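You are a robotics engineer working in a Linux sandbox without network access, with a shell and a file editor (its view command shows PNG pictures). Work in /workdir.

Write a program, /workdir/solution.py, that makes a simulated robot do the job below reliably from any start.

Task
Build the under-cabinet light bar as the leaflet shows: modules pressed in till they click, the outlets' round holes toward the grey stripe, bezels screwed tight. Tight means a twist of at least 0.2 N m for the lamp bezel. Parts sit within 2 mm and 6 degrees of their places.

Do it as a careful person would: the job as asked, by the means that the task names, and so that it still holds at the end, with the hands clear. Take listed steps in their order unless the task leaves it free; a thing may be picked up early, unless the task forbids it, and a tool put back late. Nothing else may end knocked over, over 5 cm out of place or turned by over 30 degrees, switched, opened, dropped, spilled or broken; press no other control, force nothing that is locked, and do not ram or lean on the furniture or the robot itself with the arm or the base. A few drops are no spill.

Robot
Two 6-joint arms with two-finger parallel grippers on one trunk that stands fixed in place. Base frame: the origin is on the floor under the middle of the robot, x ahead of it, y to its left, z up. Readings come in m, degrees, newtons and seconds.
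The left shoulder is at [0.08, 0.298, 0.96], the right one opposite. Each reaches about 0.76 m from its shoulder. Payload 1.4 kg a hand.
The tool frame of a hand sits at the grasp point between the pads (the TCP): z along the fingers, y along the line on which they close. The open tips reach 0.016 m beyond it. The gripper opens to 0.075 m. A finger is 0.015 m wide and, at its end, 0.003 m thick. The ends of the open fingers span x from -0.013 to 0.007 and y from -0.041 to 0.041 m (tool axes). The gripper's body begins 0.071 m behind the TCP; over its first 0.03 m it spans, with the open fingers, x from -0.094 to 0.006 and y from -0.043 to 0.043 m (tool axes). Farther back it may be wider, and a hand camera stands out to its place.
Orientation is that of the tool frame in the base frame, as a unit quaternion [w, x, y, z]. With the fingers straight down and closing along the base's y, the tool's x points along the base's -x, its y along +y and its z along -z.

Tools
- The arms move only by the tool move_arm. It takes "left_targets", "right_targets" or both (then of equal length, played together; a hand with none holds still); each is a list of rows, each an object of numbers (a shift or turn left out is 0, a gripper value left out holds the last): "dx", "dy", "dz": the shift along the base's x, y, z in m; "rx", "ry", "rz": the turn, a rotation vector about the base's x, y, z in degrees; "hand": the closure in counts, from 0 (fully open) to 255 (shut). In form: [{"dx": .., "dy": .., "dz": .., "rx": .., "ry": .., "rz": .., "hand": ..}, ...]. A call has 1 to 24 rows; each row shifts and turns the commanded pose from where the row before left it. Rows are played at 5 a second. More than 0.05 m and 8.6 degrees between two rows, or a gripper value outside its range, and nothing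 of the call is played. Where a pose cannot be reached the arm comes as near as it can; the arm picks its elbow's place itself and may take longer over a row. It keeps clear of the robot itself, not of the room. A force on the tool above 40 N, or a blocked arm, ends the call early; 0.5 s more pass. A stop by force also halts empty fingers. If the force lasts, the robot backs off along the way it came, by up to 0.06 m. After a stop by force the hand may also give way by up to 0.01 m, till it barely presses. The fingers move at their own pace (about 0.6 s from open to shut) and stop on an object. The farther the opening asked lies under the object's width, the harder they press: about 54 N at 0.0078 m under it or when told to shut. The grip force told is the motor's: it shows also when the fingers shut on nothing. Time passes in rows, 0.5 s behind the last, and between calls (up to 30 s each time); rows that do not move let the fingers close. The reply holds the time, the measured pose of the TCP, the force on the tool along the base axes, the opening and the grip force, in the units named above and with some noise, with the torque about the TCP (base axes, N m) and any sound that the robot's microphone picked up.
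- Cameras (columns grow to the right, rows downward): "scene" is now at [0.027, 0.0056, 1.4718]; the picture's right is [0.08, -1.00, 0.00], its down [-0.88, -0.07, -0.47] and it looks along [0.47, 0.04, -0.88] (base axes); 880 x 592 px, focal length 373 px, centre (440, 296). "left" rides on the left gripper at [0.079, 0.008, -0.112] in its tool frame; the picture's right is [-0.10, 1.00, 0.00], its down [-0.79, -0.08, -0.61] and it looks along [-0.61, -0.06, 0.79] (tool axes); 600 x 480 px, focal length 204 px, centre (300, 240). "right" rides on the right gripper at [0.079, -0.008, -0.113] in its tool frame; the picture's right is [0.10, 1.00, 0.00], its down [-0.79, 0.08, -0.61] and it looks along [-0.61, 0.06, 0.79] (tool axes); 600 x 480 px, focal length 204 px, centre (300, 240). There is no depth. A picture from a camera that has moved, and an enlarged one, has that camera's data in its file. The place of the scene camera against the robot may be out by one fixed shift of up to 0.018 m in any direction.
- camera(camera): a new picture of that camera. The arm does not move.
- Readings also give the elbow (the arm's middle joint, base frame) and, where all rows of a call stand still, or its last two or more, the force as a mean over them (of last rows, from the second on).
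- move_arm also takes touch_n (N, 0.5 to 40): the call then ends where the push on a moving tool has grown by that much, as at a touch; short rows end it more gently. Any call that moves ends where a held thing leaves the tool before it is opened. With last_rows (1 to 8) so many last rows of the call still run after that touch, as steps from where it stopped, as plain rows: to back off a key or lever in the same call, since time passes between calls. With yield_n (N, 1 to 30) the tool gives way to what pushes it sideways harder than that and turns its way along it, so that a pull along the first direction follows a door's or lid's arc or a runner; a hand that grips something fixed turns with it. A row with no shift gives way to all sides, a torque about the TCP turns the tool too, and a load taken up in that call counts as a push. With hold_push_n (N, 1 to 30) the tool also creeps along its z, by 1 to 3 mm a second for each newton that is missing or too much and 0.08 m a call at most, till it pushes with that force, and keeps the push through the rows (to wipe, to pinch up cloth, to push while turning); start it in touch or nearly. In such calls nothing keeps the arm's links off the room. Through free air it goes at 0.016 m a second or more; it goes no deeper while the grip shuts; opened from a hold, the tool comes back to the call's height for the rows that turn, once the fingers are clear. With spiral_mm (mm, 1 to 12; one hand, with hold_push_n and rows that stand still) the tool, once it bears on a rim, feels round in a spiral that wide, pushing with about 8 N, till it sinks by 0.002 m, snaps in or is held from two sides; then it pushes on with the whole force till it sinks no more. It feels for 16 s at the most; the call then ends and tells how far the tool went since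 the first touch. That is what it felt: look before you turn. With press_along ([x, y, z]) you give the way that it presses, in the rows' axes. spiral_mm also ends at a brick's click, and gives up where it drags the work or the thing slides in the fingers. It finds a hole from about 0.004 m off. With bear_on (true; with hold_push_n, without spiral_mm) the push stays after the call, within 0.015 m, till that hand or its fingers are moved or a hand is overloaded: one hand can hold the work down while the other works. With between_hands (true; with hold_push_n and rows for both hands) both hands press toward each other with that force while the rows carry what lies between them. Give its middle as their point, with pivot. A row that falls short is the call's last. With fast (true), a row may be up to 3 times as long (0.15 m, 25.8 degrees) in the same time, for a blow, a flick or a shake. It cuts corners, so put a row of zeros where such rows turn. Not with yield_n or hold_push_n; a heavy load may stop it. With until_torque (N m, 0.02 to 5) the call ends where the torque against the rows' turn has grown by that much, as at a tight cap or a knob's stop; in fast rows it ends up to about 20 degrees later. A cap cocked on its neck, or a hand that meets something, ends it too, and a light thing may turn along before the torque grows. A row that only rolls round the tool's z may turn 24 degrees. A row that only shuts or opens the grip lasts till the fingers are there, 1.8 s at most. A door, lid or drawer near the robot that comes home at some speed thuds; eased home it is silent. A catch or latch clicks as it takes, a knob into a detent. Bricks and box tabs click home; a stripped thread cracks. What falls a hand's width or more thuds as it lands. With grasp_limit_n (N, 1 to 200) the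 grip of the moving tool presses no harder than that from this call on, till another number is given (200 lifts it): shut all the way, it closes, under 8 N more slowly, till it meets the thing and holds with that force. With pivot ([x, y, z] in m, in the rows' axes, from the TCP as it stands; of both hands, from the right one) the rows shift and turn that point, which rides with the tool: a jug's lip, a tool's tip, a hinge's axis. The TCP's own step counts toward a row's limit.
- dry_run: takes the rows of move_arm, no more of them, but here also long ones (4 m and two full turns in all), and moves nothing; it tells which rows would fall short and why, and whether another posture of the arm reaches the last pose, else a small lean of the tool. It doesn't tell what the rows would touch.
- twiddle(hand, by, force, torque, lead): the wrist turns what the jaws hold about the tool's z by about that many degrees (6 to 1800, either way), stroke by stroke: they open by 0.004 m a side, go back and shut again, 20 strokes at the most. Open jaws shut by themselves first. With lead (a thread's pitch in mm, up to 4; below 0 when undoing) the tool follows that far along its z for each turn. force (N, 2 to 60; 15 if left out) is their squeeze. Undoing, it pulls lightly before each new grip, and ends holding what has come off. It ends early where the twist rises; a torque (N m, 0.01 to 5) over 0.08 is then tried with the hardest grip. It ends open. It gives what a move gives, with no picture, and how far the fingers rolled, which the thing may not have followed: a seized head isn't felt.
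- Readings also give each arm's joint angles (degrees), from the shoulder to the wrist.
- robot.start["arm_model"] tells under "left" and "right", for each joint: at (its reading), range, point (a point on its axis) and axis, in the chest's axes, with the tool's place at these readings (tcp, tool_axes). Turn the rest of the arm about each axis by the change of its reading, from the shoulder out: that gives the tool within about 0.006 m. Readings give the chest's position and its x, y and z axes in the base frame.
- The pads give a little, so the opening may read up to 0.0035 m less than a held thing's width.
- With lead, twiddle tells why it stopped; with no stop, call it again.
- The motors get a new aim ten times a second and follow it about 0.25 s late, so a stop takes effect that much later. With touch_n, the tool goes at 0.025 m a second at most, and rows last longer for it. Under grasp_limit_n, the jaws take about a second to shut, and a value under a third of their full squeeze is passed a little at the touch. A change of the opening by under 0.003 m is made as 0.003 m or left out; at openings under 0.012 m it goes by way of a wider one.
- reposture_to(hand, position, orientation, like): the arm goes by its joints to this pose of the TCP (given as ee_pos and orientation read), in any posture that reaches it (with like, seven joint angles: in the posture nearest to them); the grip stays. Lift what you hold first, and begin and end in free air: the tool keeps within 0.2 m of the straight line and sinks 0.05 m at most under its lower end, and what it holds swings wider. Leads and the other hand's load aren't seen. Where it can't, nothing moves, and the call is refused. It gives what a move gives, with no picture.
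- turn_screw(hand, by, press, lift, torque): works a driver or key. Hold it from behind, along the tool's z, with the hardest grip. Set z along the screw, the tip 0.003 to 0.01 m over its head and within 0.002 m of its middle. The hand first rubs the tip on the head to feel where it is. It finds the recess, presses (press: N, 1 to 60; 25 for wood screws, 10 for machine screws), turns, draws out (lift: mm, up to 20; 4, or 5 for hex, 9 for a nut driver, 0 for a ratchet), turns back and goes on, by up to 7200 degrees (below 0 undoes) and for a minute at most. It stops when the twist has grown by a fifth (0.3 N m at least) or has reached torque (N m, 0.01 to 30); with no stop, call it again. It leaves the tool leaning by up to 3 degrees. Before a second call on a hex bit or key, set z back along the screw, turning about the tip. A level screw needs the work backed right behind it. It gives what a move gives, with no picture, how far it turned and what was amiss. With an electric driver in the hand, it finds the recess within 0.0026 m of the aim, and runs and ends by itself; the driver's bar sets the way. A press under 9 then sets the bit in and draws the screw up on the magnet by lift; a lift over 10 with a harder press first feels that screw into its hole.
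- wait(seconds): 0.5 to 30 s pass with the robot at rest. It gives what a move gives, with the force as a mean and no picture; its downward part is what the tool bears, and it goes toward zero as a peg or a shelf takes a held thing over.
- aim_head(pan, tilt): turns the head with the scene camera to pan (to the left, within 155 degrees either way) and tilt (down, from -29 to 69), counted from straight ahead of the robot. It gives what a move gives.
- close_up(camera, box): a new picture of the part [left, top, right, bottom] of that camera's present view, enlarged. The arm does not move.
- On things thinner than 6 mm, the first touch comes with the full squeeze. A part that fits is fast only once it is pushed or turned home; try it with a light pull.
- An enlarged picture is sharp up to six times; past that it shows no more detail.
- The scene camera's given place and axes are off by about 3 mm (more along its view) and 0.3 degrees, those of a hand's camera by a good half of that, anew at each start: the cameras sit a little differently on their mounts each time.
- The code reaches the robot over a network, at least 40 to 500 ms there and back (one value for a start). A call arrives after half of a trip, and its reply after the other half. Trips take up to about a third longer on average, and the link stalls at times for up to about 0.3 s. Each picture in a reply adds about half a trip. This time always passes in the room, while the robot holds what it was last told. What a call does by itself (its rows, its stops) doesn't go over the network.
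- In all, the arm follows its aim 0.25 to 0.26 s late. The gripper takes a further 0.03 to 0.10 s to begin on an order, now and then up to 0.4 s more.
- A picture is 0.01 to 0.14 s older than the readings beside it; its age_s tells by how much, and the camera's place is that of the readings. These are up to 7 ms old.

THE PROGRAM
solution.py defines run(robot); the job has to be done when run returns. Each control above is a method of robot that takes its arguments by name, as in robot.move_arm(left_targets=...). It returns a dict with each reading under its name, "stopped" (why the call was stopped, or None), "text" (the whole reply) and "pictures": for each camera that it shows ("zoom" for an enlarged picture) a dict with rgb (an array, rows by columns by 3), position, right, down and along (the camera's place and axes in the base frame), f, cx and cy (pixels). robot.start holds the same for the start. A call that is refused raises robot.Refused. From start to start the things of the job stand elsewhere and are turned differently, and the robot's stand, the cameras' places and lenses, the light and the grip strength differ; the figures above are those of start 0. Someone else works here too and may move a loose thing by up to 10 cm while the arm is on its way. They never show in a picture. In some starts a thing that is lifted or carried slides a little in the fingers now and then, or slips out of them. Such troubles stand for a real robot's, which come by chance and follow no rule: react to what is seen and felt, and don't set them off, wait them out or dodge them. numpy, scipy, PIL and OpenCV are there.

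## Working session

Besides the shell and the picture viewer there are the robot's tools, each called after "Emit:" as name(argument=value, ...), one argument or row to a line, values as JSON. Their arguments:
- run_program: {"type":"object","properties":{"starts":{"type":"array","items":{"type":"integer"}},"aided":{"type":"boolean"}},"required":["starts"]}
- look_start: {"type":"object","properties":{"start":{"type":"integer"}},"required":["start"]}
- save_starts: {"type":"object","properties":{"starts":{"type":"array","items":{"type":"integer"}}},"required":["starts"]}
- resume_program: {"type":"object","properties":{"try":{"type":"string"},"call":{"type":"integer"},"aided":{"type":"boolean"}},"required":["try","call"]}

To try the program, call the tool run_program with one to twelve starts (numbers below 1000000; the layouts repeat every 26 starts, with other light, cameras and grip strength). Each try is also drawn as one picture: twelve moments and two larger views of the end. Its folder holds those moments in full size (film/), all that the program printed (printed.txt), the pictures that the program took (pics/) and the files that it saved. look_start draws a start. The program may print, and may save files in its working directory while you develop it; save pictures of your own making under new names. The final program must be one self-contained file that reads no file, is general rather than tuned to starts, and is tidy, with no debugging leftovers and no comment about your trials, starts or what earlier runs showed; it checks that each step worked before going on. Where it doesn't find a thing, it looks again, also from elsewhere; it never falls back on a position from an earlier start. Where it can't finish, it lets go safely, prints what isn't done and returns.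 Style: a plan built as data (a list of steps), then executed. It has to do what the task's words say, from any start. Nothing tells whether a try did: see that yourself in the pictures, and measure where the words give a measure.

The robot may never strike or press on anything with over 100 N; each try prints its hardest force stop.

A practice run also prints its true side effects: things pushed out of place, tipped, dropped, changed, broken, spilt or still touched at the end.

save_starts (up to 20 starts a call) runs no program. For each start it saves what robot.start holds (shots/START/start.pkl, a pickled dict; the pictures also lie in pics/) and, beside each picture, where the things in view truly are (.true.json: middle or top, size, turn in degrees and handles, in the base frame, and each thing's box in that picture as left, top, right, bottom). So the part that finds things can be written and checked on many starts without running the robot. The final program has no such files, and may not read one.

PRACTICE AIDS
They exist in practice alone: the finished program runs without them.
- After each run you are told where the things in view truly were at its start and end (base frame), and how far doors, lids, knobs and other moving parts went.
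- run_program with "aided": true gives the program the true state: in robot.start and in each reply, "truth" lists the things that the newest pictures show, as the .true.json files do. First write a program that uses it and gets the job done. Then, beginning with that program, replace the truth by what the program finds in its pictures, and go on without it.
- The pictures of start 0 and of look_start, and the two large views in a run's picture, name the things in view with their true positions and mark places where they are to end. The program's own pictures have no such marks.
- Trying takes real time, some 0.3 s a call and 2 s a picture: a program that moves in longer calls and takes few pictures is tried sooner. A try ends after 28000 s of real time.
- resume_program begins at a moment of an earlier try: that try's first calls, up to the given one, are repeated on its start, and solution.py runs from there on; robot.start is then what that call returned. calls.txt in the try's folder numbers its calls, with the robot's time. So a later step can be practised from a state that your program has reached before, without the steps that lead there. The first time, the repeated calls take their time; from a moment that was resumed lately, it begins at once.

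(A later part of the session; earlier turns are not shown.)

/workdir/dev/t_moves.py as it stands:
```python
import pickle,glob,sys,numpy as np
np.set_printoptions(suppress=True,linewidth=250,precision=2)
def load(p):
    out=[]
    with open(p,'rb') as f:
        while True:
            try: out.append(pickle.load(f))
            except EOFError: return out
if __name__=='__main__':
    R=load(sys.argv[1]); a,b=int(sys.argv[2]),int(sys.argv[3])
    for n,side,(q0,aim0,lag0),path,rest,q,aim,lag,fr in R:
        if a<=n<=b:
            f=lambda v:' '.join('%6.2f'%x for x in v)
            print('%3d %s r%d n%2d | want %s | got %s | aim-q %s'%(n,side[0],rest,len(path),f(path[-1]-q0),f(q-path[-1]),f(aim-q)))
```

```bash
cd /workdir && cat src/j_fitter.py src/k_main.py; cat dev/dbg.py dev/load.py dev/build.py dev/brief.sh
```

```text
# ---------------------------------------------------------------- fitting

Entry = collections.namedtuple("Entry", "height reach back inside")
ENTRIES = {"cover": Entry(24, -20, 3.5, 16), "lamp": Entry(5.8, 19, 3.5, 5.0), "reflector": Entry(4.1, -9, 2.5, 2.4),
           "lens": Entry(3.5, 16, 2.5, 2.2), "bezel": Entry(36, 0, 0, 8.5),
           **dict.fromkeys(MODULES, Entry(21.2, 22, 5, 4.0))}
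SIDE_PUSHES = (1.6, 2.3, 3.0, 3.7, 4.4)
NUDGES = [(0, 0), (0, 0), (-1.5, 1.5), (-1.5, -1.5), (1.5, 0), (-2.5, 0)]
PRESSES = (8, 12, 16, 19, 22, 25, 28, 31, 34)
FEEL = 3.0
TIGHT = 0.3


class Astray(Trouble):
    """A part that was let go isn't in its seat."""


class Fitter(Handler):
    """Fits parts to the housing."""

    @property
    def clicked(self):
        return any(arm.clicked for arm in self.arms.values())

    def offset(self, arm, seat):
        """The followed part's pose in its seat's axes."""
        tracker = self.tracker
        if tracker.holder == "bar":
            return inverse(seat) @ tracker.part()
        return inverse(tracker.bar() @ seat) @ arm.pose() @ tracker.part()

    def depth(self, arm, seat):
        """How many mm the part still has to sink."""
        return self.offset(arm, seat)[2, 3] / MM

    def within(self, arm, seat, depth, aside=2.5):
        """Whether the part is over its seat and no more than so many mm short of it."""
        offset = self.offset(arm, seat)
        return offset[2, 3] < depth * MM and norm(offset[:2, 3]) < aside * MM and lean_of(offset) < 5

    def look_at_work(self, arm, span=4):
        """Finds the housing and the followed part in one look."""
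        tracker = self.tracker
        tracker.loosen(BAR_STATE, NUDGED)
        tracker.loosen(PART_STATE, np.ones(6) * bool(self.held))
        picture, part, housing = self.look(arm, span, wide=True)
        if housing < 0.6:
            raise Trouble("the housing isn't where it was")
        if self.held and part < 0.55:
            self.check_hold(arm)
        elif self.held and self.held.kind == "outlet" and facing("outlet", picture, tracker.seen(picture, "part")) < -0.4:
            raise Trouble("the outlet faces the wrong way")
        return part

    def approach(self, arm, pose):
        if norm((arm.pose() - pose)[:2, 3]) > 15 * MM or apart(arm.pose(), pose)[1] > 12:
            self.travel(arm, pose)
        else:
            arm.go(pose, 6 * MM)

    def lean_in(self, arm, kind, seat, nudge):
        """Dips one edge of the part into its seat, slides it till it meets the wall, and rights it."""
        tracker, entry = self.tracker, ENTRIES[kind]
        axes = tracker.bar()[:3, :3]
        lead, inboard = outward(arm.side, tracker.bar() @ seat), np.zeros(3)
        if kind in MODULES:
            lead = axes @ unit(np.sign(lead @ axes) * (1, 1, 0))
        if kind == "cover":
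            lead, inboard = axes[:, 0] * np.sign(axes[0, 0]), -np.sign(seat[1, 3]) * axes[:, 1]
        aside = (nudge[0] * lead + nudge[1] * np.cross((0, 0, 1), lead) * (kind != "cover")) * MM

        def tool(lean, back, up, out=0.0):
            pose = raised(tracker.bar() @ seat, entry.height * MM)
            pose = tipped(pose[:3, 3] + lead * entry.reach * MM, lead, lean * LEAN * np.sign(entry.reach)) @ pose
            return self.tool_for(shifted(pose, aside - (back * lead + up * DOWN + out * inboard) * MM))

        def bear(*keys):
            arm.bear(keys, tracker.part()[:3, 3])
            log("  bear", rel(inverse(frame(rotation=seat[:3, :3].T)) @ self.offset(arm, seat) @ frame(rotation=seat[:3, :3].T)), np.round(keys[-1][1], 1))  #D
            return (tool(1, -1, -2) - arm.pose())[:3, 3] * (1, 1, 0) / MM, self.depth(arm, seat)

        self.approach(arm, tool(1, entry.back, 14, 4))
        self.look_at_work(arm)
        arm.go(tool(1, entry.back, 4, 4), 3 * MM)
        hug = 1.8 * inboard
        if kind == "cover":
            self.settle(arm, tool(1, entry.back, 2.5, 3), (2.5, 2.5, 2))
            arm.play(arm.rows(arm.line(tool(1, entry.back, 2.5)), tracker.part()[:3, 3], hug) + [{}] * 2)
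        else:
            arm.go(tool(1, entry.back, -2), 2 * MM, rest=0)
        left, dipped = bear(*[(tool(1, entry.back, -2), hug + share * FEEL * DOWN) for share in (0.3, 0.6, 1)])
        push = 0 * lead
        for strength in SIDE_PUSHES:
            before = left @ lead
            push = lead if kind == "cover" else unit(left + lead * max(1, 4 - before))
            left, depth = bear((tool(1, 0, -2), hug + strength * push + FEEL * DOWN))
            if depth < dipped - 2.5 or left @ lead < -1.2:
                push = 0 * lead
                break
            if depth < dipped - 0.6 and before - 0.5 < left @ lead < 1.5:
                break
        bear(*[(tool(lean, 0, -2), hug + 1.2 * push + FEEL * DOWN) for lean in (0.67, 0.33, 0)])

    def sink(self, arm, kind, seat, rock=0.0):
        """Lets the part down as far as it goes easily, rocking it by so many degrees."""
        floor, before = ENTRIES[kind].inside - 4 if kind == "cover" else 0, np.inf
        while floor + 1 < self.depth(arm, seat) < before - 0.7:
            before = self.depth(arm, seat)
            pose = raised(self.tracker.bar() @ seat, max(floor, before - 4) * MM)
            ways = [tipped(pose[:3, 3], turn(2, 90 * k)[0], rock) for k in range(4 if rock else 1)] + [np.eye(4)]
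            arm.bear([(self.tool_for(way @ pose), (FEEL + 1 + rock) * DOWN) for way in ways], self.tracker.part()[:3, 3])
            log("  sunk", rel(self.offset(arm, seat)), rock)  #D
        arm.relax()
        self.look_at_work(arm)
        log("  in?", rel(self.offset(arm, seat)))  #D

    def insert(self, arm, kind, seat):
        """Brings the held part well into its seat."""
        entry = ENTRIES[kind]
        for nudge in NUDGES:
            self.lean_in(arm, kind, seat, nudge)
            self.sink(arm, kind, seat)
            if not self.within(arm, seat, entry.inside) and self.within(arm, seat, entry.height + 2):
                self.sink(arm, kind, seat, rock=2.5)
            if self.within(arm, seat, entry.inside):
                return
            arm.rise((entry.height + 8 - self.depth(arm, seat)) * MM, 4 * MM)
        raise Trouble(f"the {kind} doesn't go into its seat")

    def press(self, arm, pose, point, most=PRESSES[-1]):
        """Pushes down harder and harder till there is a click or the arm can do no more."""
        arm.lag[:] = 0
        push = FEEL * DOWN
        for force in PRESSES:
            harder = arm.firm_push(pose, point, force)
            if self.clicked or force > most or harder is None:
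                break
            if not arm.bear([(pose, (push + harder) / 2), (pose, harder)], point, 2, may_stop=True):
                return
            push = harder
            log("  press", force, push, arm.reply[arm.side + "_ft_force"], (arm.pose() - pose)[:3, 3] * 1000, self.clicked)  #D
        arm.bear([(pose, share * push) for share in (0.6, 0.3, 0)], point, 2)

    def push_home(self, arm, kind, seat, up, most=PRESSES[-1]):
        """Presses a part that stands in its seat, so many mm short of home, with the fingertips."""
        tracker, gap = self.tracker, {"cover": 0, "lamp": 24 * MM}.get(kind, 25 * MM)
        top = {"cover": 30, "lamp": 15.6}.get(kind, 32) * MM
        tip, room = np.array([5, 0, 15.5]) * MM, self.room()
        headings = np.arange(0, 360, 10 if kind in ROUND else 90 if kind in MODULES else 180)
        angles = np.array(list(itertools.product(headings, np.arange(3, 46, 3))))
        poses = np.array([frame((0, 0, top) - attitude(*pair) @ tip, attitude(*pair)) for pair in angles])
        costs = room.cost(arm.side, raised(tracker.bar() @ seat, 4 * MM) @ poses, gap) + (angles[:, 1] / 20) ** 2
        if costs.min() >= NOWHERE:
            raise Trouble(f"the {kind} can't be pressed")

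        def tool(height):
            return raised(tracker.bar() @ seat, height * MM) @ poses[costs.argmin()]

        arm.spread(gap)
        self.approach(arm, tool(up + 16))
        self.look_at_work(arm)
        self.settle(arm, tool(up + 5), (3, 1.5, 3))
        arm.go(tool(up), 3 * MM, rest=0)
        for height in np.arange(up, -2, -2):
            arm.bear([(tool(max(0, height)), 4 * DOWN)], tip)
        log("  tips on", angles[costs.argmin()], (arm.pose() - tool(0))[:3, 3] * 1000)  #D
        self.press(arm, tool(0), tip, most)
        arm.rise(30 * MM)

    def inspect_seat(self, arm, kind, seat, play, good, up=0.0):
        """Tells whether a part that was let go is no more than so many mm (good) short of its seat.

        Play is how far it can lie off (mm, degrees). In doubt it is looked at from other sides too.
        """
        tracker, seen = self.tracker, False
        tracker.follow(SHAPES[kind], raised(seat, up * MM), play, "bar")
        others = (pose for side, pose in self.viewpoints(tracker.bar() @ seat) if side == arm.side)
        for pose in itertools.chain([None], itertools.islice(others, 2)):
            if pose is not None:
                arm.spread(OPEN)
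                self.travel(arm, pose)
                tracker.loosen(PART_STATE, np.array(play) / 2)
            found = self.look_at_work(arm, 2 * max(play[:3])) >= FOUND
            log("  sits", rel(self.offset(arm, seat)))  #D
            if found and self.within(arm, seat, good, 1.8):
                return True
            seen |= found
        if not seen:
            tracker.forget()
            raise Astray(f"the {kind} isn't to be seen in its seat")
        return False

    def slide_on(self, arm, kind, seat):
        self.insert(arm, kind, seat)
        self.release(arm)
        arm.rise(30 * MM)
        arm.spread(50 * MM)

    def push_flush(self, arm, kind, seat):
        for most in (12, 22, 0):
            if self.inspect_seat(arm, kind, seat, (0.4, 0.6, 6, 1, 1, 0.5), 1.2 if most == 12 else 1.9, 2):
                return
            if most:
                self.push_home(arm, kind, seat, max(0, self.depth(arm, seat)), most)
                arm.spread(50 * MM)
        raise Trouble("the cover doesn't sit flush")

    def press_in(self, arm, kind, seat):
        self.insert(arm, kind, seat)
        self.press(arm, self.tool_for(self.tracker.bar() @ seat), self.tracker.part()[:3, 3])
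        self.release(arm, 8 * MM)
        arm.rise(30 * MM)

    def click_home(self, arm, kind, seat):
        if not self.inspect_seat(arm, kind, seat, (0.5, 0.5, 3, 1, 1, 0.5), 2.5 if self.clicked else 5):
            raise Trouble(f"the {kind} stands proud")
        if not self.clicked:
            self.push_home(arm, kind, seat, max(1, self.depth(arm, seat)))
        if not self.clicked:
            raise Trouble(f"the {kind} hasn't clicked")

    def lay_in(self, arm, kind, seat):
        self.insert(arm, kind, seat)
        arm.bear([(self.tool_for(self.tracker.bar() @ seat), FEEL * DOWN)], self.tracker.part()[:3, 3], 2)
        self.release(arm)
        arm.rise(25 * MM)

    def check_lying(self, arm, kind, seat):
        if not self.inspect_seat(arm, kind, seat, (2, 2, 2, 4, 4, 0), 1.8):
            raise Astray(f"the {kind} lies askew")

    def put_over(self, arm, kind, seat):
        tracker = self.tracker

        def above(height):
            return self.tool_for(raised(tracker.bar() @ seat, height * MM))

        for _ in range(4):
            self.approach(arm, above(48))
            self.look_at_work(arm)
            self.settle(arm, above(38), (2, 2, 3))
            arm.go(above(8), 3 * MM, rest=0)
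            arm.bear([(above(6), force * DOWN) for force in (1, 2, 3)], tracker.part()[:3, 3], 2)
            arm.relax()
            self.look_at_work(arm)
            log("  on?", rel(self.offset(arm, seat)))  #D
            if self.within(arm, seat, ENTRIES[kind].inside):
                return self.release(arm, 14 * MM)
            arm.go(above(40), 4 * MM)
        raise Trouble("the bezel doesn't go onto its thread")

    def screw_tight(self, arm, kind, seat):
        tracker = self.tracker
        place = raised(upright(*seat[:3, 3]), 3 * MM)
        tracker.follow(SHAPES[kind], place, np.zeros(6), "bar")
        headings, tilt = choose_stroke(self.room(), arm.side, tracker.bar() @ place)
        log("  stroke", headings[0], headings[-1], tilt)  #D

        def tool(heading):
            return tracker.bar() @ place @ grasp_pose(kind, heading, tilt)

        arm.spread(70 * MM)
        if norm(arm.pose()[:3, 3] - tool(0)[:3, 3]) > 25 * MM:
            self.travel(arm, tool(headings[0]))
        turned, stops = 0.0, 0
        while stops < 2:
            back = yaw_of(arm.pose() @ inverse(tool(headings[0])))
            arm.follow([arm.wanted(tool(headings[0] + k)) for k in np.linspace(back, 0, 2 + int(abs(back) / 7))])
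            tracker.loosen(BAR_STATE, (1, 1, 0.3))
            share = tracker.fit([arm.picture()], "bar", 6, least=0.6)
            arm.shut(22)
            if turned > 1700 or abs(arm.gap - width_of(kind, 0)) > 3 * MM:
                raise Astray("the bezel doesn't come tight")
            start, point = arm.pose(), inverse(grasp_pose(kind, 0, tilt))[:3, 3]
            rows = arm.rows([arm.wanted(tool(heading)) for heading in headings[1:]], point, FEEL * DOWN)
            ran = arm.play(rows + [{}], may_stop=True, until_torque=TIGHT)
            angle = -yaw_of(arm.pose() @ inverse(start))
            turned, stops = turned + angle, 0 if ran else stops + 1 if angle < 20 else 1
            log("  turned %.0f" % turned, "%.2f" % share, tracker.state[BAR_STATE], "gap %.1f" % (arm.gap * 1000), arm.reply[arm.side + "_ft_torque"], (arm.pose() - tool(headings[-1]))[:3, 3] * 1000)  #D
            arm.relax()
            arm.spread(70 * MM)
        arm.rise(35 * MM)
        if not self.inspect_seat(arm, kind, seat, (0.5, 0.5, 3, 2, 2, 0), 1.9):
            raise Trouble("the bezel is stiff before it is down")
# ---------------------------------------------------------------- the job

class Builder(Fitter):
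    """Carries out steps, and picks up again after whatever goes wrong."""

    def __init__(self, robot, plan):
        super().__init__(robot, [step.kind for step in plan])
        self.seated = None

    def carry_out(self, step):
        self.seated = None
        for arm in self.arms.values():
            arm.clicked = False
        for attempt in range(8):
            try:
                if attempt:
                    self.regain(step)
                if self.seated is None:
                    arm, seat = self.fetch(step)
                    step.place(self, arm, step.kind, seat)
                    self.seated = seat
                step.secure(self, self.arm, step.kind, self.seated)
            except Trouble as trouble:
                print(f"{step.name}: {trouble}")
                if isinstance(trouble, Astray):
                    self.give_up_seat(step)
            else:
                self.tracker.built = self.tracker.built.joined(SHAPES[step.kind], step.seat)
                self.tracker.forget()
                self.needed[step.kind] -= 1
                return
        raise Trouble("it failed again and again")

    def give_up_seat(self, step):
        """The part is to be taken up again from where it lies."""
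        if self.tracker.holder == "bar":
            self.parts.append(Part(step.kind, self.tracker.bar() @ self.tracker.part()))
        self.seated = None

    def free_hand(self, step):
        """Lets go of whatever is held where it can't fall, and lifts the hand clear."""
        arm = self.arm
        arm.note(self.robot.wait(seconds=1))
        if self.held and arm.gap < self.held_gap - 5 * MM:
            log("LOST", rel(arm.pose() @ self.tracker.part()))  #D
            self.held = None
            self.tracker.forget()
        if self.held and self.within(arm, step.seat, ENTRIES[step.kind].inside, 4):
            self.seated = step.seat
            self.release(arm)
        elif self.held:
            self.put_by(arm, step)
        else:
            arm.spread(min(OPEN, arm.gap + 8 * MM))
        if arm.pose()[2, 3] < BAR_Z + 0.07:
            arm.rise(30 * MM)

    def regain(self, step):
        """Frees the hands and finds out anew where everything is."""
        self.free_hand(step)
        self.survey()
        if self.seated is None and sum(part.kind == step.kind for part in self.parts) < self.needed[step.kind]:
            raise SystemExit("a part is missing")  #D
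        if self.seated is not None:
            side, pose = next(self.viewpoints(self.tracker.bar() @ self.seated))
            self.travel(self.call_up(side), pose)


def make_plan():
    """The leaflet's steps. Seats are in the housing's axes: x away from the grey stripe, y to the left."""
    def seat(y, z, yaw=0):
        return upright(0, y * MM, z * MM, yaw)

    cover, click = (Fitter.slide_on, Fitter.push_flush), (Fitter.press_in, Fitter.click_home)
    lay, screw = (Fitter.lay_in, Fitter.check_lying), (Fitter.put_over, Fitter.screw_tight)
    plan = [Step("left end cover", "cover", seat(222.75, -30), *cover),
            Step("right end cover", "cover", seat(-222.75, -30, 180), *cover)]
    modules = [("first outlet", "outlet"), ("second outlet", "outlet"), ("USB module", "usb"), ("switch", "switch")]
    plan += [Step(name, kind, seat(y, -21.2, 180), *click) for (name, kind), y in zip(modules, POCKETS)]
    for kind, z, how in (("lamp", 0, click), ("reflector", 16.5, lay), ("lens", 23, lay), ("bezel", 0, screw)):
        plan += [Step(f"{where} {kind}", kind, seat(y, z), *how) for where, y in zip(("left", "middle", "right"), SOCKETS)]
    return plan


def run(robot):
    plan = make_plan()
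    builder, done = Builder(robot, plan), 0
    try:
        builder.begin()
        for step in plan:
            builder.carry_out(step)
            done += 1
    except (Trouble, robot.Refused) as trouble:
        print(f"Stopped: {trouble}. Not done: {', '.join(step.name for step in plan[done:])}.")
    try:
        builder.free_hand(plan[min(done, len(plan) - 1)])
        builder.park(builder.arm)
    except (Trouble, robot.Refused) as trouble:
        print(f"The hand isn't parked: {trouble}.")
"""development helpers, exec'd after the sources"""
import pickle, os, time, glob, sys, traceback
np.set_printoptions(suppress=True, linewidth=250, precision=1)
_dev = {'n': 0, 'robot': None}
def log(*a): print('%4d' % (_dev['robot'].n if _dev['robot'] else 0), *a)
def overlay(tr, picture, whats, up=1.5):
    im = cv2.resize(picture.rgb[:, :, ::-1], None, fx=up, fy=up, interpolation=cv2.INTER_CUBIC)
    for what in whats:
        e = tr.edges(picture, what)
        for u, v in picture.project(e[:, :3]) * up - 0.5:
            cv2.circle(im, (int(u * 16), int(v * 16)), 14, (255, 0, 255) if what == 'part' else (0, 160, 0), -1, cv2.LINE_AA, 4)
    return im
def _name(tag):
    os.makedirs('fits', exist_ok=True); return 'fits/%04d_%s.jpg' % (_dev['robot'].n, tag)
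def keep(rgb, tag): cv2.imwrite(_name(tag), rgb[:, :, ::-1], [1, 85])
def shown(tr, pictures, share, housing, wide):
    cv2.imwrite(_name('look'), np.hstack([overlay(tr, p, ['bar', 'part'] if wide else ['part'], 720 / p.size[1]) for p in pictures]), [1, 85])
    log('  look %.2f' % share, tr.state[PART_STATE], *(['bar %.2f' % housing, tr.state[BAR_STATE]] if wide else []))
def rel(T):
    return np.r_[T[:3, 3] * 1000, rotvec(T[:3, :3]) / DEG].round(1)
class Counted:
    def __init__(self, robot, n=0): self.__dict__.update(robot=robot, n=n, time=0); _dev['robot'] = self
    def __getattr__(self, k):
        v = getattr(self.robot, k)
        if not callable(v) or k == 'Refused': return v
        def call(**a):
            self.__dict__['n'] += 1
            r = v(**a); self.__dict__['time'] = r.get('time_s', self.time)
            for l in r['text'].split('\n'):
                if k == 'move_arm' and not l.startswith(('left_', 'right_', 'left joints', 'right joints', 'chest', 'head', 'time_s', 'truth', 'stops so far')): log('  **', l[:260])
            return r
        return call
def ckpt(cell, name):
    r = cell.robot
    for a in cell.arms.values(): a.reply = {k: v for k, v in a.reply.items() if k != 'pictures'}
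    state = dict(n=r.n, start=r.start, tracker=dict(cell.tracker.__dict__), arms={s: {k: v for k, v in a.__dict__.items() if k not in ('robot', 'tracker')} for s, a in cell.arms.items()},
                 cell={k: v for k, v in cell.__dict__.items() if k not in ('robot', 'tracker', 'arms', 'arm')}, side=cell.arm.side)
    class P(pickle.Pickler):
        def persistent_id(self, o):
            if isinstance(o, Shape):
                for k, s in SHAPES.items():
                    if s is o: return ('shape', k)
            if type(o).__name__ in ('Part', 'Shape'): return ('obj', type(o).__name__, id(o), o.__dict__)
    with open('ck_%s.pkl' % name, 'wb') as f: P(f).dump(state)
    log('CKPT', name, 't=%.0f' % r.time)
def restore(robot, path, Cell):
    memo = {}
    class U(pickle.Unpickler):
        def persistent_load(self, p):
            if p[0] == 'shape': return SHAPES[p[1]]
            if p[2] not in memo: memo[p[2]] = object.__new__(globals()[p[1]]); memo[p[2]].__dict__.update(p[3])
            return memo[p[2]]
    state = U(open(path, 'rb')).load()
    r = Counted(robot, state['n']); r.__dict__['start'] = state['start']
    cell = Cell(r, []); cell.__dict__.update(state['cell']); cell.tracker.__dict__.update(state['tracker'])
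    for s, a in cell.arms.items(): a.__dict__.update(state['arms'][s])
    cell.arm = cell.arms[state.get('side', 'left')]
    return cell
def truth(robot, *names, camera='scene'):
    for t in robot.camera(camera=camera).get('truth', []):
        if any(n in t['name'] for n in names): log('   T', t['name'], t['centre'], t['yaw'], t['tilt'], {k: v for k, v in t.items() if k not in ('name', 'centre', 'size', 'yaw', 'tilt', 'foot_top_z', 'box')})
def quiet():
    """keeps the tool's reply short: the log goes to out.txt"""
    sys.stdout = open('out.txt', 'w', buffering=1)
def moves(arm, before, path, rest):
    with open('moves.pkl', 'ab') as f: pickle.dump((_dev['robot'].n, arm.side, before, np.array(path), rest, arm.q, arm.aim, arm.lag, arm.friction), f)
def full(robot, first=0, last=18, c=None):
    quiet(); plan = make_plan()
    try:
        if c is None: c = Builder(Counted(robot), plan); c.begin(); ckpt(c, '0')
        for k, step in list(enumerate(plan))[first:last]:
            log('=====', step.name); c.carry_out(step); ckpt(c, str(k + 1))
        c.free_hand(plan[-1]); c.park(c.arm); log('FINISHED')
    except BaseException:
        print(traceback.format_exc()); ckpt(c, 'end')
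    return c
def again(robot, folder, k, last=18):
    return full(robot, k, last, restore(robot, '/workdir/runs/%s/ck_%s.pkl' % (folder, k), Builder))
import glob as _g
for _f in sorted(_g.glob('/workdir/src/[a-z]_*.py')) + ['/workdir/dev/dbg.py']:
    exec(compile(open(_f).read(), _f, 'exec'))
import glob,re,sys
out=[]
for f in sorted(glob.glob('/workdir/src/[a-z]_*.py')):
    out.append(''.join(l for l in open(f) if not l.rstrip().endswith('#D')).strip('\n'))
s='\n\n\n'.join(out)+'\n'
assert not re.search(r'\b(log|rel|shown|keep|moves)\(',s.replace('np.log(','')), re.findall(r'.*\b(?:log|rel|shown|keep|moves)\(.*',s.replace('np.log(',''))
compile(s,'solution.py','exec')
open(sys.argv[1] if len(sys.argv)>1 else '/workdir/solution.py','w').write(s); print(len(s.split('\n')),'lines')
# sh dev/brief.sh RUN : the main events of each start
for d in /workdir/runs/$1_start*; do echo "#### $(basename $d)"; grep -v "^ *[0-9]* *\(look\|settle\|bear\|sunk\|sighted\|shut\|mount\|choose\|set down\|in?\|sits\|press\|turned\|stroke\|tips\|on?\|head:\|=====\|calibrated\)\|heard: snap\|CKPT\|^    \|^  File" $d/out.txt | cut -c1-${2:-150}; grep CKPT $d/out.txt | awk '{printf "%s:%s@%s ", $3, substr($4,3), $1}'; echo; done
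```

```bash
cd /workdir && sh dev/brief.sh 030 && grep -n "" runs/030_start3/out.txt | awk -F: '$2+0>=719' | head -70 | cut -c1-200
```

```text
#### 030_start0
  29 survey 18 cover(665,-218) cover(321,382) outlet(567,-188) outlet(432,-147)? usb(301,-3) switch(650,-33) lamp(446,110) lamp(642,229) lamp(430,437)
left lens: the lens isn't where it was
 594 survey 6 lens(233,-3) lens(340,39) lens(471,-242) bezel(645,56) bezel(359,243) bezel(646,311)
left lens: the lens isn't between the fingers
 612 survey 6 lens(233,-3) lens(340,38) lens(471,-243) bezel(644,56) bezel(358,243) bezel(646,310)
left lens: the housing isn't where it was
 644 survey 6 lens(233,-3) lens(340,72) lens(471,-243) bezel(644,55) bezel(358,243) bezel(646,310)
left lens: the housing isn't where it was
 677 survey 6 lens(232,-3) lens(340,72) lens(470,-244) bezel(644,55) bezel(359,243) bezel(646,309)
left lens: the housing isn't where it was
 708 survey 6 lens(232,-3) lens(339,72) lens(470,-244) bezel(644,55) bezel(359,243) bezel(646,309)
left lens: the housing isn't where it was
 739 survey 6 lens(232,-3) lens(338,70) lens(470,-244) bezel(644,55) bezel(359,243) bezel(646,309)
left lens: the lens isn't between the fingers
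 756 survey 6 lens(232,-4) lens(338,70) lens(470,-244) bezel(644,55) bezel(358,242) bezel(646,309)
left lens: the lens isn't between the fingers
Traceback (most recent call last):
<run_path>.Trouble: it failed again and again

0:34@29 1:138@97 2:231@156 3:294@201 4:404@276 5:448@310 6:507@351 7:560@390 8:609@430 9:670@473 10:721@507 11:768@542 12:816@577 end:1141@763 
#### 030_start2
  29 survey 18 cover(352,-301) cover(615,311) outlet(414,-33) outlet(637,-196) usb(730,-268) switch(396,-207) lamp(484,328) lamp(443,255) lamp(301,293
left end cover: it isn't clear which way the cover faces
  51 survey 18 cover(618,311) cover(354,-300) outlet(416,-33) outlet(639,-196) usb(731,-269) switch(397,-207) lamp(446,255) lamp(304,293) lamp(487,328
 766   ** stopped in row 13 (left hand): the torque grew by the amount asked; the commanded pose is now the measured one
 772   ** stopped in row 4 (left hand): the torque grew by the amount asked; the commanded pose is now the measured one
 869   ** stopped in row 13 (left hand): the torque grew by the amount asked; the commanded pose is now the measured one
 875   ** stopped in row 4 (left hand): the torque grew by the amount asked; the commanded pose is now the measured one
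 971   ** stopped in row 13 (right hand): the torque grew by the amount asked; the commanded pose is now the measured one
 977   ** stopped in row 4 (right hand): the torque grew by the amount asked; the commanded pose is now the measured one
 985 FINISHED
0:37@29 1:187@122 2:235@156 3:292@195 4:385@254 5:480@313 6:523@346 7:573@381 8:620@417 9:686@457 10:734@490 11:776@521 12:838@559 13:914@608 14:966@641 15:1021@678 16:1235@777 17:1444@880 18:1660@982 
#### 030_start3
  29 survey 18 cover(669,-101) cover(424,154) outlet(620,205) outlet(453,-238) usb(745,-148) switch(593,-206) lamp(404,263) lamp(548,447) lamp(357,447
right reflector: the reflector isn't where it was
 620 survey 7 reflector(277,-154) lens(381,-6) lens(415,-103) lens(511,-165) bezel(637,425) bezel(331,89) bezel(392,346)
right lens: the housing isn't where it was
 752 survey 4 lens(314,-81) bezel(331,89) bezel(638,425) bezel(392,345)
right lens: the lens isn't between the fingers
 769 survey 4 lens(313,-81) bezel(331,89) bezel(638,425) bezel(392,346)
right lens: the housing isn't where it was
 801 survey 4 lens(377,-109) bezel(331,88) bezel(638,425) bezel(392,345)
right lens: the housing isn't where it was
 832 survey 4 lens(314,-80) bezel(331,88) bezel(638,424) bezel(392,345)
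right lens: the housing isn't where it was
 863 survey 4 lens(313,-81) bezel(330,89) bezel(638,424) bezel(392,345)
right lens: the housing isn't where it was
 894 survey 4 lens(373,-111) bezel(330,88) bezel(638,424) bezel(392,345)
right lens: the housing isn't where it was
 925 survey 4 lens(377,-109) bezel(330,88) bezel(638,424) bezel(392,344)
right lens: the housing isn't where it was
Traceback (most recent call last):
<run_path>.Trouble: it failed again and again

0:36@29 1:183@132 2:278@207 3:370@266 4:454@321 5:552@382 6:609@421 7:661@458 8:709@494 9:759@532 10:805@566 11:856@603 12:934@653 13:988@686 14:1037@719 end:1430@938 
#### 030_start7
  29 survey 18 cover(465,-380) cover(710,303) outlet(707,-302) outlet(476,-37) usb(696,-89) switch(512,-297) lamp(376,-16) lamp(334,61) lamp(549,250) 
 302   ** right hand out of reach, approached as far as the arm can: row 2 (row 2: the arm is stretched; short by 0.012 m and 1.0 degrees)
USB module: the right arm didn't get where it was sent
USB module: the right arm didn't get where it was sent
 317 survey 14 usb(696,-89) switch(513,-297) lamp(376,-16) lamp(334,61) lamp(549,252) reflector(436,-107) reflector(435,193) reflector(484,86) lens(37
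USB module: the fingers didn't get hold of the usb
 341 survey 14 usb(707,-104) switch(516,-296) lamp(336,61) lamp(550,253) lamp(378,-15) reflector(438,-106) reflector(437,195) reflector(487,87) lens(3
left lens: the lens doesn't go into its seat
 842 survey 6 lens(351,64) lens(377,-258) lens(511,-150) bezel(698,-11) bezel(338,223) bezel(710,194)
middle lens: the housing isn't where it was
 909 survey 5 lens(354,-59) lens(378,-258) bezel(698,-11) bezel(337,223) bezel(709,195)
middle lens: the housing isn't where it was
 943 survey 5 lens(352,-62) lens(377,-258) bezel(698,-11) bezel(337,223) bezel(709,195)
right lens: the housing isn't where it was
1027 survey 4 lens(355,-61) bezel(698,-11) bezel(337,223) bezel(709,195)
right lens: the housing isn't where it was
1046   ** stopped in row 15 (right hand): the arm was blocked; the commanded pose is now the measured one
right lens: the right arm was stopped: stopped in row 15 (right hand): the arm was blocked; the commanded pose is now the measured one
1063 survey 4 lens(348,-62) bezel(698,-11) bezel(337,223) bezel(709,195)
right lens: the housing isn't where it was
1096 survey 4 lens(351,-61) bezel(698,-11) bezel(337,223) bezel(709,195)
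right lens: the housing isn't where it was
1128 survey 4 lens(351,-61) bezel(698,-10) bezel(337,224) bezel(709,195)
right lens: the housing isn't where it was
1161 survey 4 lens(353,-60) bezel(698,-11) bezel(337,224) bezel(709,195)
right lens: the lens isn't between the fingers
1178 survey 4 lens(353,-60) bezel(698,-11) bezel(337,225) bezel(709,195)
right lens: the housing isn't where it was
Traceback (most recent call last):
<run_path>.Trouble: it failed again and again

0:32@29 1:152@106 2:242@175 3:314@232 4:406@294 5:567@404 6:608@440 7:659@480 8:709@519 9:771@575 10:812@609 11:859@643 12:900@677 13:1162@874 14:1344@992 end:1668@1193 
487: 719   look 0.76 [-0.1 -0.2  1.   0.3  0.4  0. ] bar 0.70 [524.  117.8  -0.7]
488: 719   sits [-0.1 -0.2  1.   0.3  0.4 -0. ]
489: 719 CKPT 14 t=1037
490: 719 ===== right lens
491: 719 choose lens [ 511.3 -165.3    0. ] right [ 0. 54. 20. 15.  0.]
492: 724   look 0.92 [-0.7 -1.4  0.1  0.   0.   0. ] bar 0.66 [524.2 116.8  -0.5]
493: 724   sighted lens [-0.7 -1.4  0.1  0.   0.   0. ] facing 1.00
494: 724   settle [ 1.2  0.3 16.5]
495: 725   settle [1.8 0.1 1.6]
496: 727   look 0.90 [-1.3 -1.2  0.   0.   0.   0. ]
497: 727   settle [-2.1 -1.3 -1.3]
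498: 728   shut 37.8
499: 730   look 0.82 [ 0.5 -0.1 -0.5  0.  -0.1 -0. ]
500: 730   mount cost 1.5 held [ 2.5  0.3  0.3 -0.   0.6 -0.1]
501: 734   look 0.87 [ 0.5 -0.1 -0.4  0.1 -0.6 -0. ] bar 0.29 [524.1 116.9  -0.6]
503: 738   look 0.87 [ 0.4 -0.2 -0.3  0.1 -0.7 -0. ]
504: 742   set down [-1.5 -1.3  1.5 -0.2  0.3 -0.1]
505: 752 head: bar 0.75 [523.4 117.5  -0.5] (np.float64(0.5220884387850327), np.float64(0.10957572338449265), np.float64(0.0))
506: 752 survey 4 lens(314,-81) bezel(331,89) bezel(638,425) bezel(392,345)
507: 752 choose lens [314.9 -81.1   0. ] right [ 0. 54. 40. 15.  0.]
508: 755   look 0.87 [-1.2  1.   0.   0.   0.   0. ] bar 0.69 [520.7 118.    0.2]
509: 755   sighted lens [-1.2  1.   0.   0.   0.   0. ] facing 1.00
510: 755   settle [ 1.2 -0.6 16.4]
511: 756   settle [-0.4 -0.1 -0.2]
512: 758   look 0.33 [-1.2  1.   0.   0.   0.   0. ]
514: 769 head: bar 0.76 [523.4 117.3  -0.5] (np.float64(0.5220591128887486), np.float64(0.10957843473837277), np.float64(-1.0))
515: 769 survey 4 lens(313,-81) bezel(331,89) bezel(638,425) bezel(392,346)
516: 769 choose lens [313.9 -81.1   0. ] right [ 0. 54. 40. 15.  0.]
517: 773   look 0.89 [-1.2  0.8  0.   0.   0.   0. ] bar 0.66 [523.3 118.3  -0.9]
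518: 773   sighted lens [-1.2  0.8  0.   0.   0.   0. ] facing 1.00
519: 773   settle [-1.9 -1.4 15.9]
520: 774   settle [ 0.9 -0.2 -0.2]
521: 776   look 0.83 [-1.9  1.6  0.   0.   0.   0. ]
522: 776   settle [ 0.7 -2.7  0.6]
523: 777   shut 37.8
524: 779   look 0.89 [ 0.3 -0.  -0.1  0.4  0.3 -0. ]
525: 779   mount cost 0.0 held [-0.4  0.4 -0.5  0.5  0.  -0.3]
526: 783   look 0.86 [ 0.3  0.2 -0.3  0.9  0.1  0. ] bar 0.34 [522.2 118.9  -0.9]
528: 787   look 0.81 [ 0.3  0.1 -0.1  0.9 -0.1  0. ]
529: 791   set down [-0.2 -1.9  1.  -0.3 -0.2 -0.1]
530: 801 head: bar 0.74 [523.3 116.9  -0.6] (np.float64(0.5220303025236283), np.float64(0.10957525895257825), np.float64(-1.0))
531: 801 survey 4 lens(377,-109) bezel(331,88) bezel(638,425) bezel(392,345)
532: 801 choose lens [ 377.3 -109.3    0. ] right [ 0. 54. 30. 15.  0.]
533: 804   look 0.89 [ 0.4 -0.4  0.   0.   0.   0. ] bar 0.73 [523.2 116.9  -0.6]
534: 804   sighted lens [ 0.4 -0.4  0.   0.   0.   0. ] facing 1.00
535: 804   settle [ 2.5  2.1 18.5]
536: 805   settle [-0.2  0.8  1.1]
537: 807   look 0.88 [ 0.2 -0.   0.   0.   0.   0. ]
538: 807   settle [ 0.2 -1.1  0.3]
539: 808   shut 37.8
540: 810   look 0.77 [ 0.5  0.1 -0.3  0.3 -0.1 -0. ]
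541: 810   mount cost 0.6 held [ 0.6  0.3  0.3  0.3  0.1 -0. ]
542: 814   look 0.86 [ 0.5  0.1 -0.2  0.4 -0.  -0. ] bar 0.49 [523.2 116.9  -0.6]
544: 818   look 0.88 [ 0.5  0.  -0.2  0.3 -0.2 -0. ]
545: 822   set down [-0.9 -1.1  0.9 -0.1 -0.1 -0.5]
546: 832 head: bar 0.75 [523.2 116.6  -0.6] (np.float64(0.5220084076301578), np.float64(0.10821258290139349), np.float64(-1.0))
547: 832 survey 4 lens(314,-80) bezel(331,88) bezel(638,424) bezel(392,345)
548: 832 choose lens [314.9 -80.1   0. ] right [ 0. 54. 40. 15.  0.]
549: 835   look 0.88 [-2.   1.4  0.   0.   0.   0. ] bar 0.52 [523.2 116.6  -0.6]
550: 835   sighted lens [-2.   1.4  0.   0.   0.   0. ] facing 1.00
551: 835   settle [ 0.1 -0.8 17.4]
552: 836   settle [-0.8 -1.2 -0. ]
553: 838   look 0.89 [-3.1  2.3  0.   0.   0.   0. ]
554: 838   settle [-0.5 -2.6  0.7]
555: 839   shut 37.8
556: 841   look 0.91 [ 0.5  0.2 -0.3  0.3  0.3 -0. ]
557: 841   mount cost 0.0 held [ 1.1  0.4 -0.3  0.5  0.1  0.1]
558: 845   look 0.68 [ 0.4  0.1 -0.4  0.5  0.4 -0. ] bar 0.31 [523.1 116.5  -0.6]
560: 849   look 0.88 [ 0.5  0.2 -0.3  0.4  0.2 -0. ]
561: 853   set down [-1.9 -1.9  0.9 -0.4  0.   0.2]
```

```bash
cd /workdir && python dev/sheet.py /tmp/s.png 480 runs/030_start3/fits/0734_look.jpg runs/030_start3/fits/0783_look.jpg runs/030_start3/fits/0758_look.jpg runs/030_start3/fits/0724_look.jpg; python dev/t_moves.py runs/030_start3/moves.pkl 728 790; cat dev/t_refit.py dev/sheet.py
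```

```text
729 r r2 n 3 | want   0.00  -2.65  -1.33   3.99   0.00  -0.00 | got  -0.03   0.54  -0.28   0.19   0.06  -0.02 | aim-q   0.29  -1.76  -0.60   0.45   0.38   0.39
731 r r1 n 4 | want   0.00  -4.22  -4.01   8.24   0.00  -0.00 | got   0.00   0.25   0.13  -0.41  -0.00   0.00 | aim-q   0.26  -1.55  -0.99   1.03   0.44   0.36
732 r r3 n 5 | want  11.59  26.13 -51.70  32.08   0.15   2.24 | got   0.02   0.21  -0.17   0.30   0.34  -0.06 | aim-q   0.23   1.09  -0.69   0.33   0.11   0.60
736 r r2 n12 | want  13.46 -48.21  95.41 -53.30   0.28   2.86 | got  -0.78  -0.76   0.71  -0.47   0.07  -0.32 | aim-q   1.04  -0.53   0.15  -0.15   0.37   0.86
737 r r3 n 3 | want   0.79   4.12   1.12  -4.96  -0.06   0.32 | got  -0.22   0.34   0.14   0.11  -0.14  -0.05 | aim-q   0.48   0.92   0.70  -0.72   0.25   0.60
739 r r1 n 4 | want   0.20   2.16   0.31  -2.65  -0.02   0.04 | got   0.03  -0.05  -0.14   0.15   0.15   0.13 | aim-q   0.23   1.27   0.98  -0.76  -0.10   0.42
743 r r2 n 3 | want   0.00  -3.23  -1.02   4.26   0.00   0.00 | got  -0.01  -0.04  -0.42  -0.03   0.04  -0.06 | aim-q   0.27  -1.18  -0.42   0.64   0.01   0.61
744 r r2 n 4 | want  -0.00  -4.33  -2.17   6.51  -0.00  -0.00 | got  -0.02  -0.04  -0.15   0.17  -0.01  -0.02 | aim-q   0.28  -1.17  -0.66   0.44   0.06   0.57
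745 r r3 n15 | want -96.28 -11.62 -14.67  35.12  -0.23  -1.15 | got  -0.02  -0.52   0.55  -0.14  -0.01  -0.82 | aim-q  -0.24  -0.69  -1.36   0.75  -0.32   0.27
753 r r3 n15 | want  95.43  14.49  17.54 -41.99   0.07   1.19 | got   0.09   0.32  -0.35   0.30  -0.53   1.05 | aim-q   0.17   0.88   1.16  -0.91   0.47  -0.56
756 r r3 n 3 | want   0.52   2.27   1.50  -3.93   0.69  -0.57 | got  -0.34   0.01   0.07  -0.06  -0.50  -0.30 | aim-q   0.59   1.16   0.76  -0.56   0.93  -0.13
757 r r3 n 3 | want   0.33   1.86   0.45  -2.32   0.65   0.04 | got  -0.31   0.07  -0.13   0.11  -0.18  -0.09 | aim-q   0.57   1.10   0.95  -0.73   0.62  -0.12
761 r r2 n 4 | want   0.00  -4.88  -1.63   6.52   0.00   0.00 | got   0.01  -0.20   0.07  -0.13   0.33  -0.05 | aim-q   0.26  -0.97  -0.90   0.75   0.11  -0.16
762 r r3 n15 | want -95.70 -13.47 -18.67  42.17  -0.67  -0.74 | got   0.11  -0.43   0.24  -0.04   0.10  -0.88 | aim-q  -0.38  -0.71  -1.07   0.67  -0.53   0.47
771 r r3 n15 | want  95.33  14.51  18.22 -42.25  -0.15   1.50 | got  -0.02  -0.06   0.53  -0.19  -0.40   0.95 | aim-q   0.28   1.18   0.31  -0.44  -0.05  -0.57
774 r r3 n 3 | want   0.54   2.71   0.68  -3.59   0.48  -0.45 | got  -0.21  -0.03   0.20  -0.53  -0.07  -0.17 | aim-q   0.47   1.16   0.62  -0.09   0.49  -0.14
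775 r r3 n 3 | want   0.21   1.91   0.32  -1.84   0.33  -0.09 | got  -0.26   0.03  -0.23   0.22  -0.32  -0.43 | aim-q   0.53   1.10   1.04  -0.84   0.75   0.14
778 r r2 n 3 | want   0.00  -4.07  -1.33   5.42  -0.00  -0.00 | got   0.02   0.29  -0.48   0.36   0.18  -0.01 | aim-q   0.25  -1.41  -0.34   0.26   0.26  -0.27
780 r r1 n 2 | want   0.00  -3.52  -1.75   5.29   0.00   0.00 | got  -0.02  -0.17   0.16  -0.64   0.34  -0.01 | aim-q   0.28  -1.00  -0.94   1.23   0.10  -0.28
781 r r3 n12 | want -12.33  50.56 -96.04  52.79  -0.63  -1.41 | got   0.03   1.12  -2.15   1.19   0.20   0.12 | aim-q  -0.30   0.05   1.37  -0.59  -0.64  -0.40
785 r r2 n10 | want   3.02 -44.24  86.28 -47.78   0.41   2.18 | got   0.01   0.28  -0.05   0.06   0.26  -0.40 | aim-q   0.26  -1.41   0.80  -0.64   0.17   0.68
786 r r3 n 4 | want   0.24   4.12   2.82  -7.48  -0.01   0.66 | got   0.00  -0.36   0.33  -0.49   0.16  -0.26 | aim-q   0.27   1.50   0.42  -0.09   0.21   0.58
788 r r1 n 4 | want  -0.10   2.62   0.10  -1.81  -0.39   0.22 | got  -0.02  -0.45   0.41  -0.47   0.18   0.06 | aim-q   0.01   1.63   0.34  -0.10  -0.61   0.26
import sys,json; sys.path.insert(0,'dev')
from t_moves import load
exec(open('/workdir/dev/load.py').read())
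class R:
    def __init__(s): pass
def pic(d,name,side,tr,lag,gap):
    data=json.load(open(f'{d}/pics/{name}.json')); data['rgb']=cv2.imread(f'{d}/pics/{name}.png')[:,:,::-1].copy()
    p=Picture(side,data); p.hand=(joints(side,p.read@inverse(tr.mounts[side])),lag,gap); return p
d='runs/028_start1'
c=restore(R(),d+'/ck_0.pkl',Fitter); tr=c.tracker
m=[r for r in load(d+'/moves.pkl') if r[0]<=32][-1]
tr.arm_moved('left',m[5]-c.arms['left'].q)
P=[pic(d,n,'left',tr,m[7],0.036) for n in ('041_left','042_zoom')]
part=c.parts[0]; c.watch(part)
print(tr.fit(P,'bar',8,least=.6))
s0,c0=tr.state.copy(),tr.cov.copy()
for g in tr._guesses(P[1],'part',14*MM,(-6,0,6),5):
    for reaches in [(6,4,3,2,1.2,.7,.5),(2,1.2,.7,.5),(3,2,2,1.2,1.2,.7,.5)]:
        tr.state=g; cov,sh=tr._refine(P[1:],'part',s0,reaches); print(g[PART_STATE],reaches[0],'%.2f'%sh,tr.state[PART_STATE],(tr.state-s0)[15:21]*10)
tr.state=s0
for z in (0.1,1,2):
    tr.state,tr.cov=s0.copy(),c0.copy(); tr.loosen(PART_STATE,(0,0,z,z/2,z/2,0))
    print(z,tr.fit(P[1:],'part',14,(-6,0,6),least=0.1),tr.state[PART_STATE])
    cv2.imwrite('/tmp/o%s.png'%z,overlay(tr,P[1],['part']))
import sys, cv2, numpy as np
def sheet(ims, out, h=360, W=1800):
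    ims=[cv2.imread(i) if isinstance(i,str) else i for i in ims]
    ims=[cv2.resize(i,(int(i.shape[1]*h/i.shape[0]),h),interpolation=cv2.INTER_AREA) for i in ims]
    rows=[[]]
    for i in ims:
        if rows[-1] and sum(j.shape[1] for j in rows[-1])+i.shape[1]>W: rows.append([])
        rows[-1].append(i)
    rows=[np.hstack(r) for r in rows]; w=max(r.shape[1] for r in rows)
    cv2.imwrite(out,np.vstack([np.pad(r,((0,0),(0,w-r.shape[1]),(0,0))) for r in rows]))
if __name__=='__main__':
    sheet(sys.argv[3:],sys.argv[1],int(sys.argv[2]))
```

View /tmp/s.png

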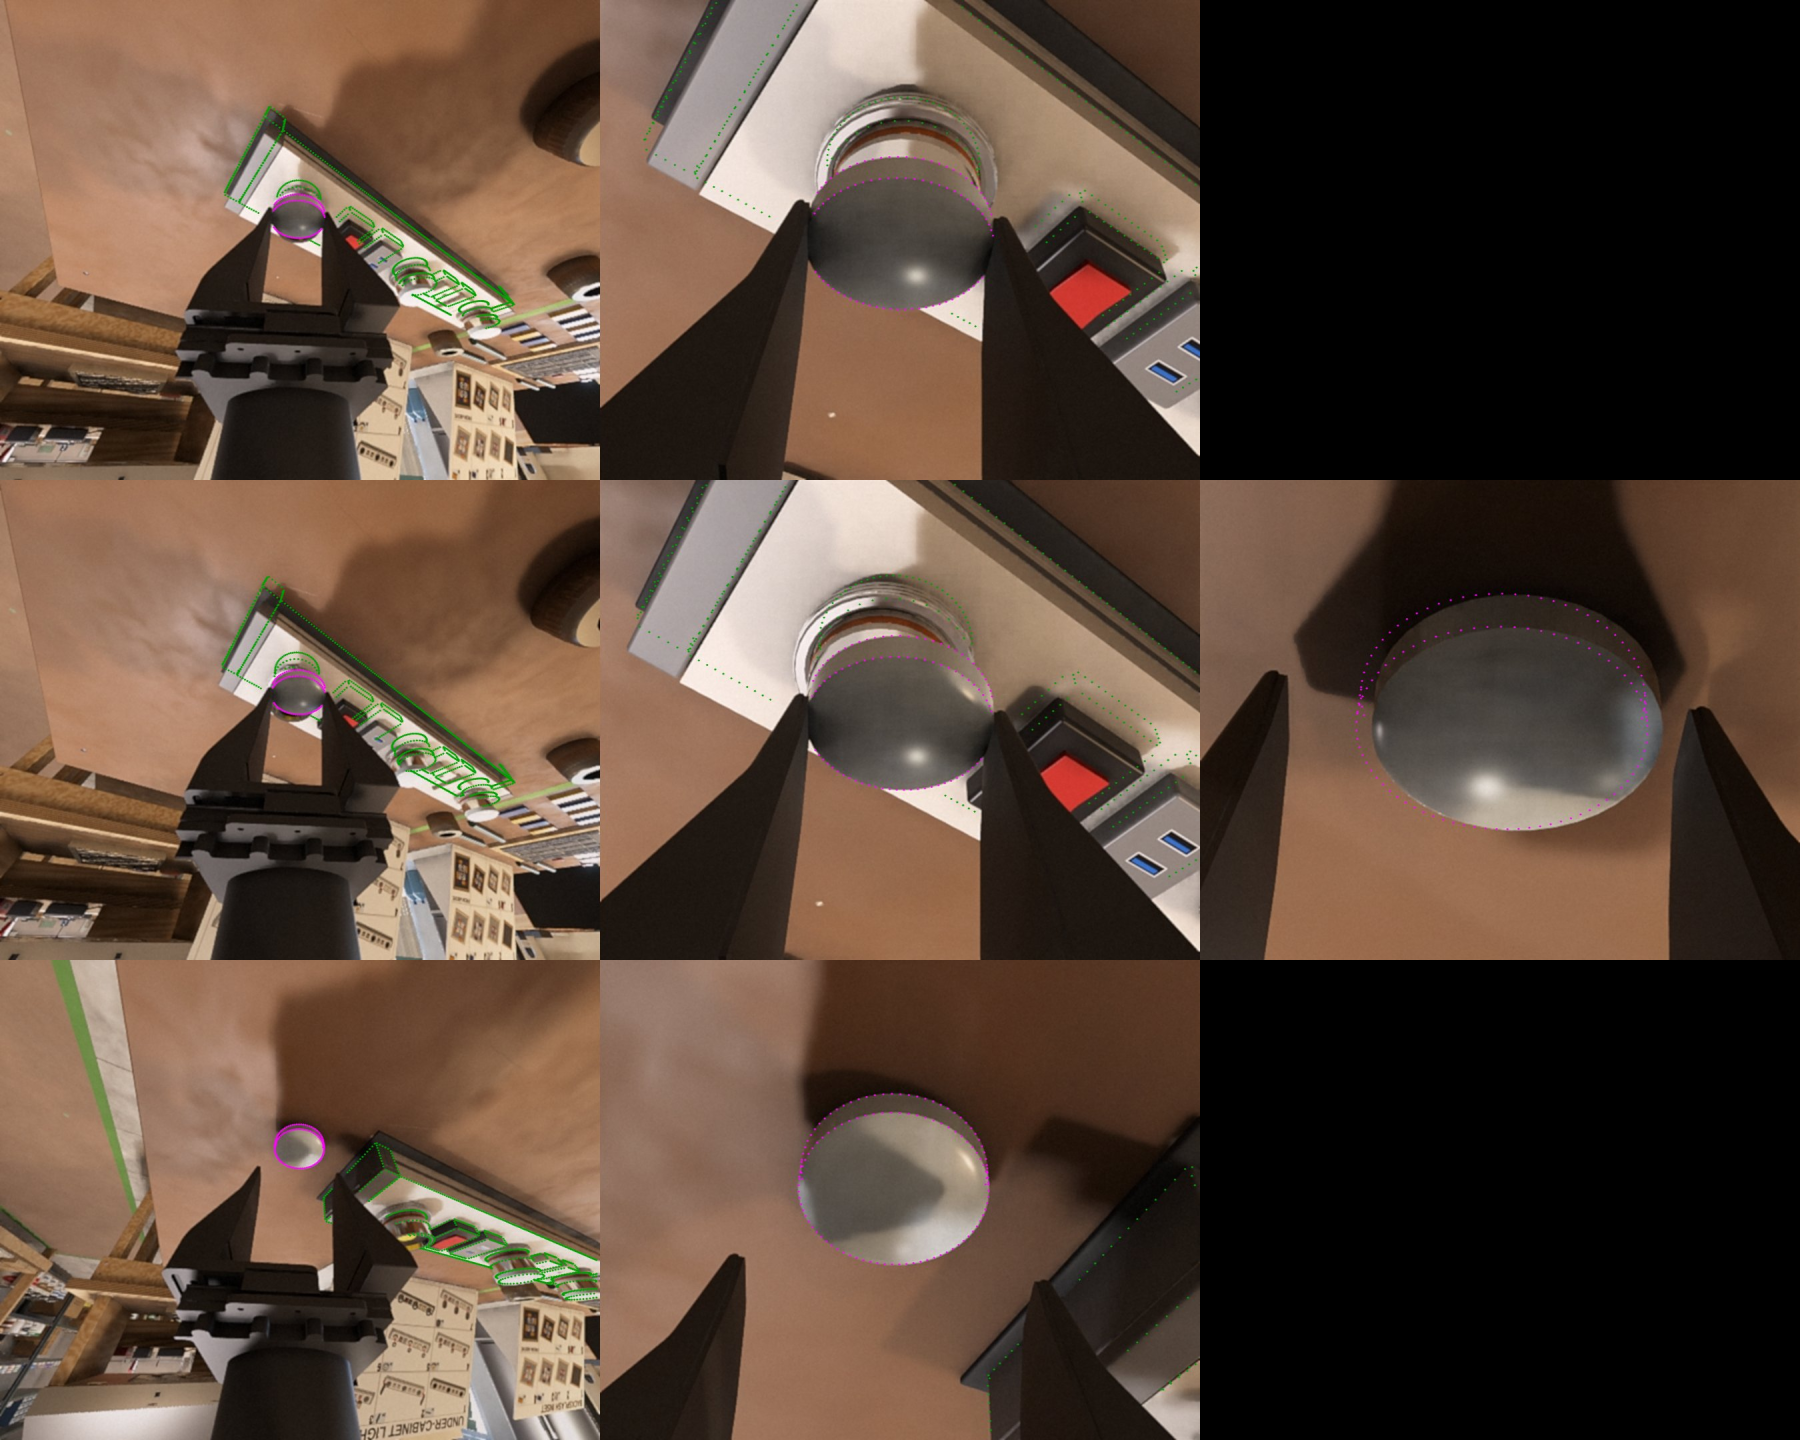

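```bash
cd /workdir && sed -n 728,738p runs/030_start3/calls.txt | cut -c1-250; ls runs/030_start3/pics | sed -n '700,712p'; ls runs/030_start3/pics | wc -l; cat dev/t_moves.py; cat runs/030_start3/pics/300_*.json | head -50
```

```text
728 1058.2 s move_arm
729 1060.0 s move_arm
730 1060.1 s close_up
731 1062.1 s move_arm
732 1064.4 s move_arm
733 1064.5 s camera
734 1064.8 s close_up
735 1070.0 s wait
736 1073.8 s move_arm
737 1075.7 s move_arm
738 1075.9 s close_up
628
import pickle,glob,sys,numpy as np
np.set_printoptions(suppress=True,linewidth=250,precision=2)
def load(p):
    out=[]
    with open(p,'rb') as f:
        while True:
            try: out.append(pickle.load(f))
            except EOFError: return out
if __name__=='__main__':
    R=load(sys.argv[1]); a,b=int(sys.argv[2]),int(sys.argv[3])
    for n,side,(q0,aim0,lag0),path,rest,q,aim,lag,fr in R:
        if a<=n<=b:
            f=lambda v:' '.join('%6.2f'%x for x in v)
            print('%3d %s r%d n%2d | want %s | got %s | aim-q %s'%(n,side[0],rest,len(path),f(path[-1]-q0),f(q-path[-1]),f(aim-q)))cat: 'runs/030_start3/pics/300_*.json': No such file or directory
```

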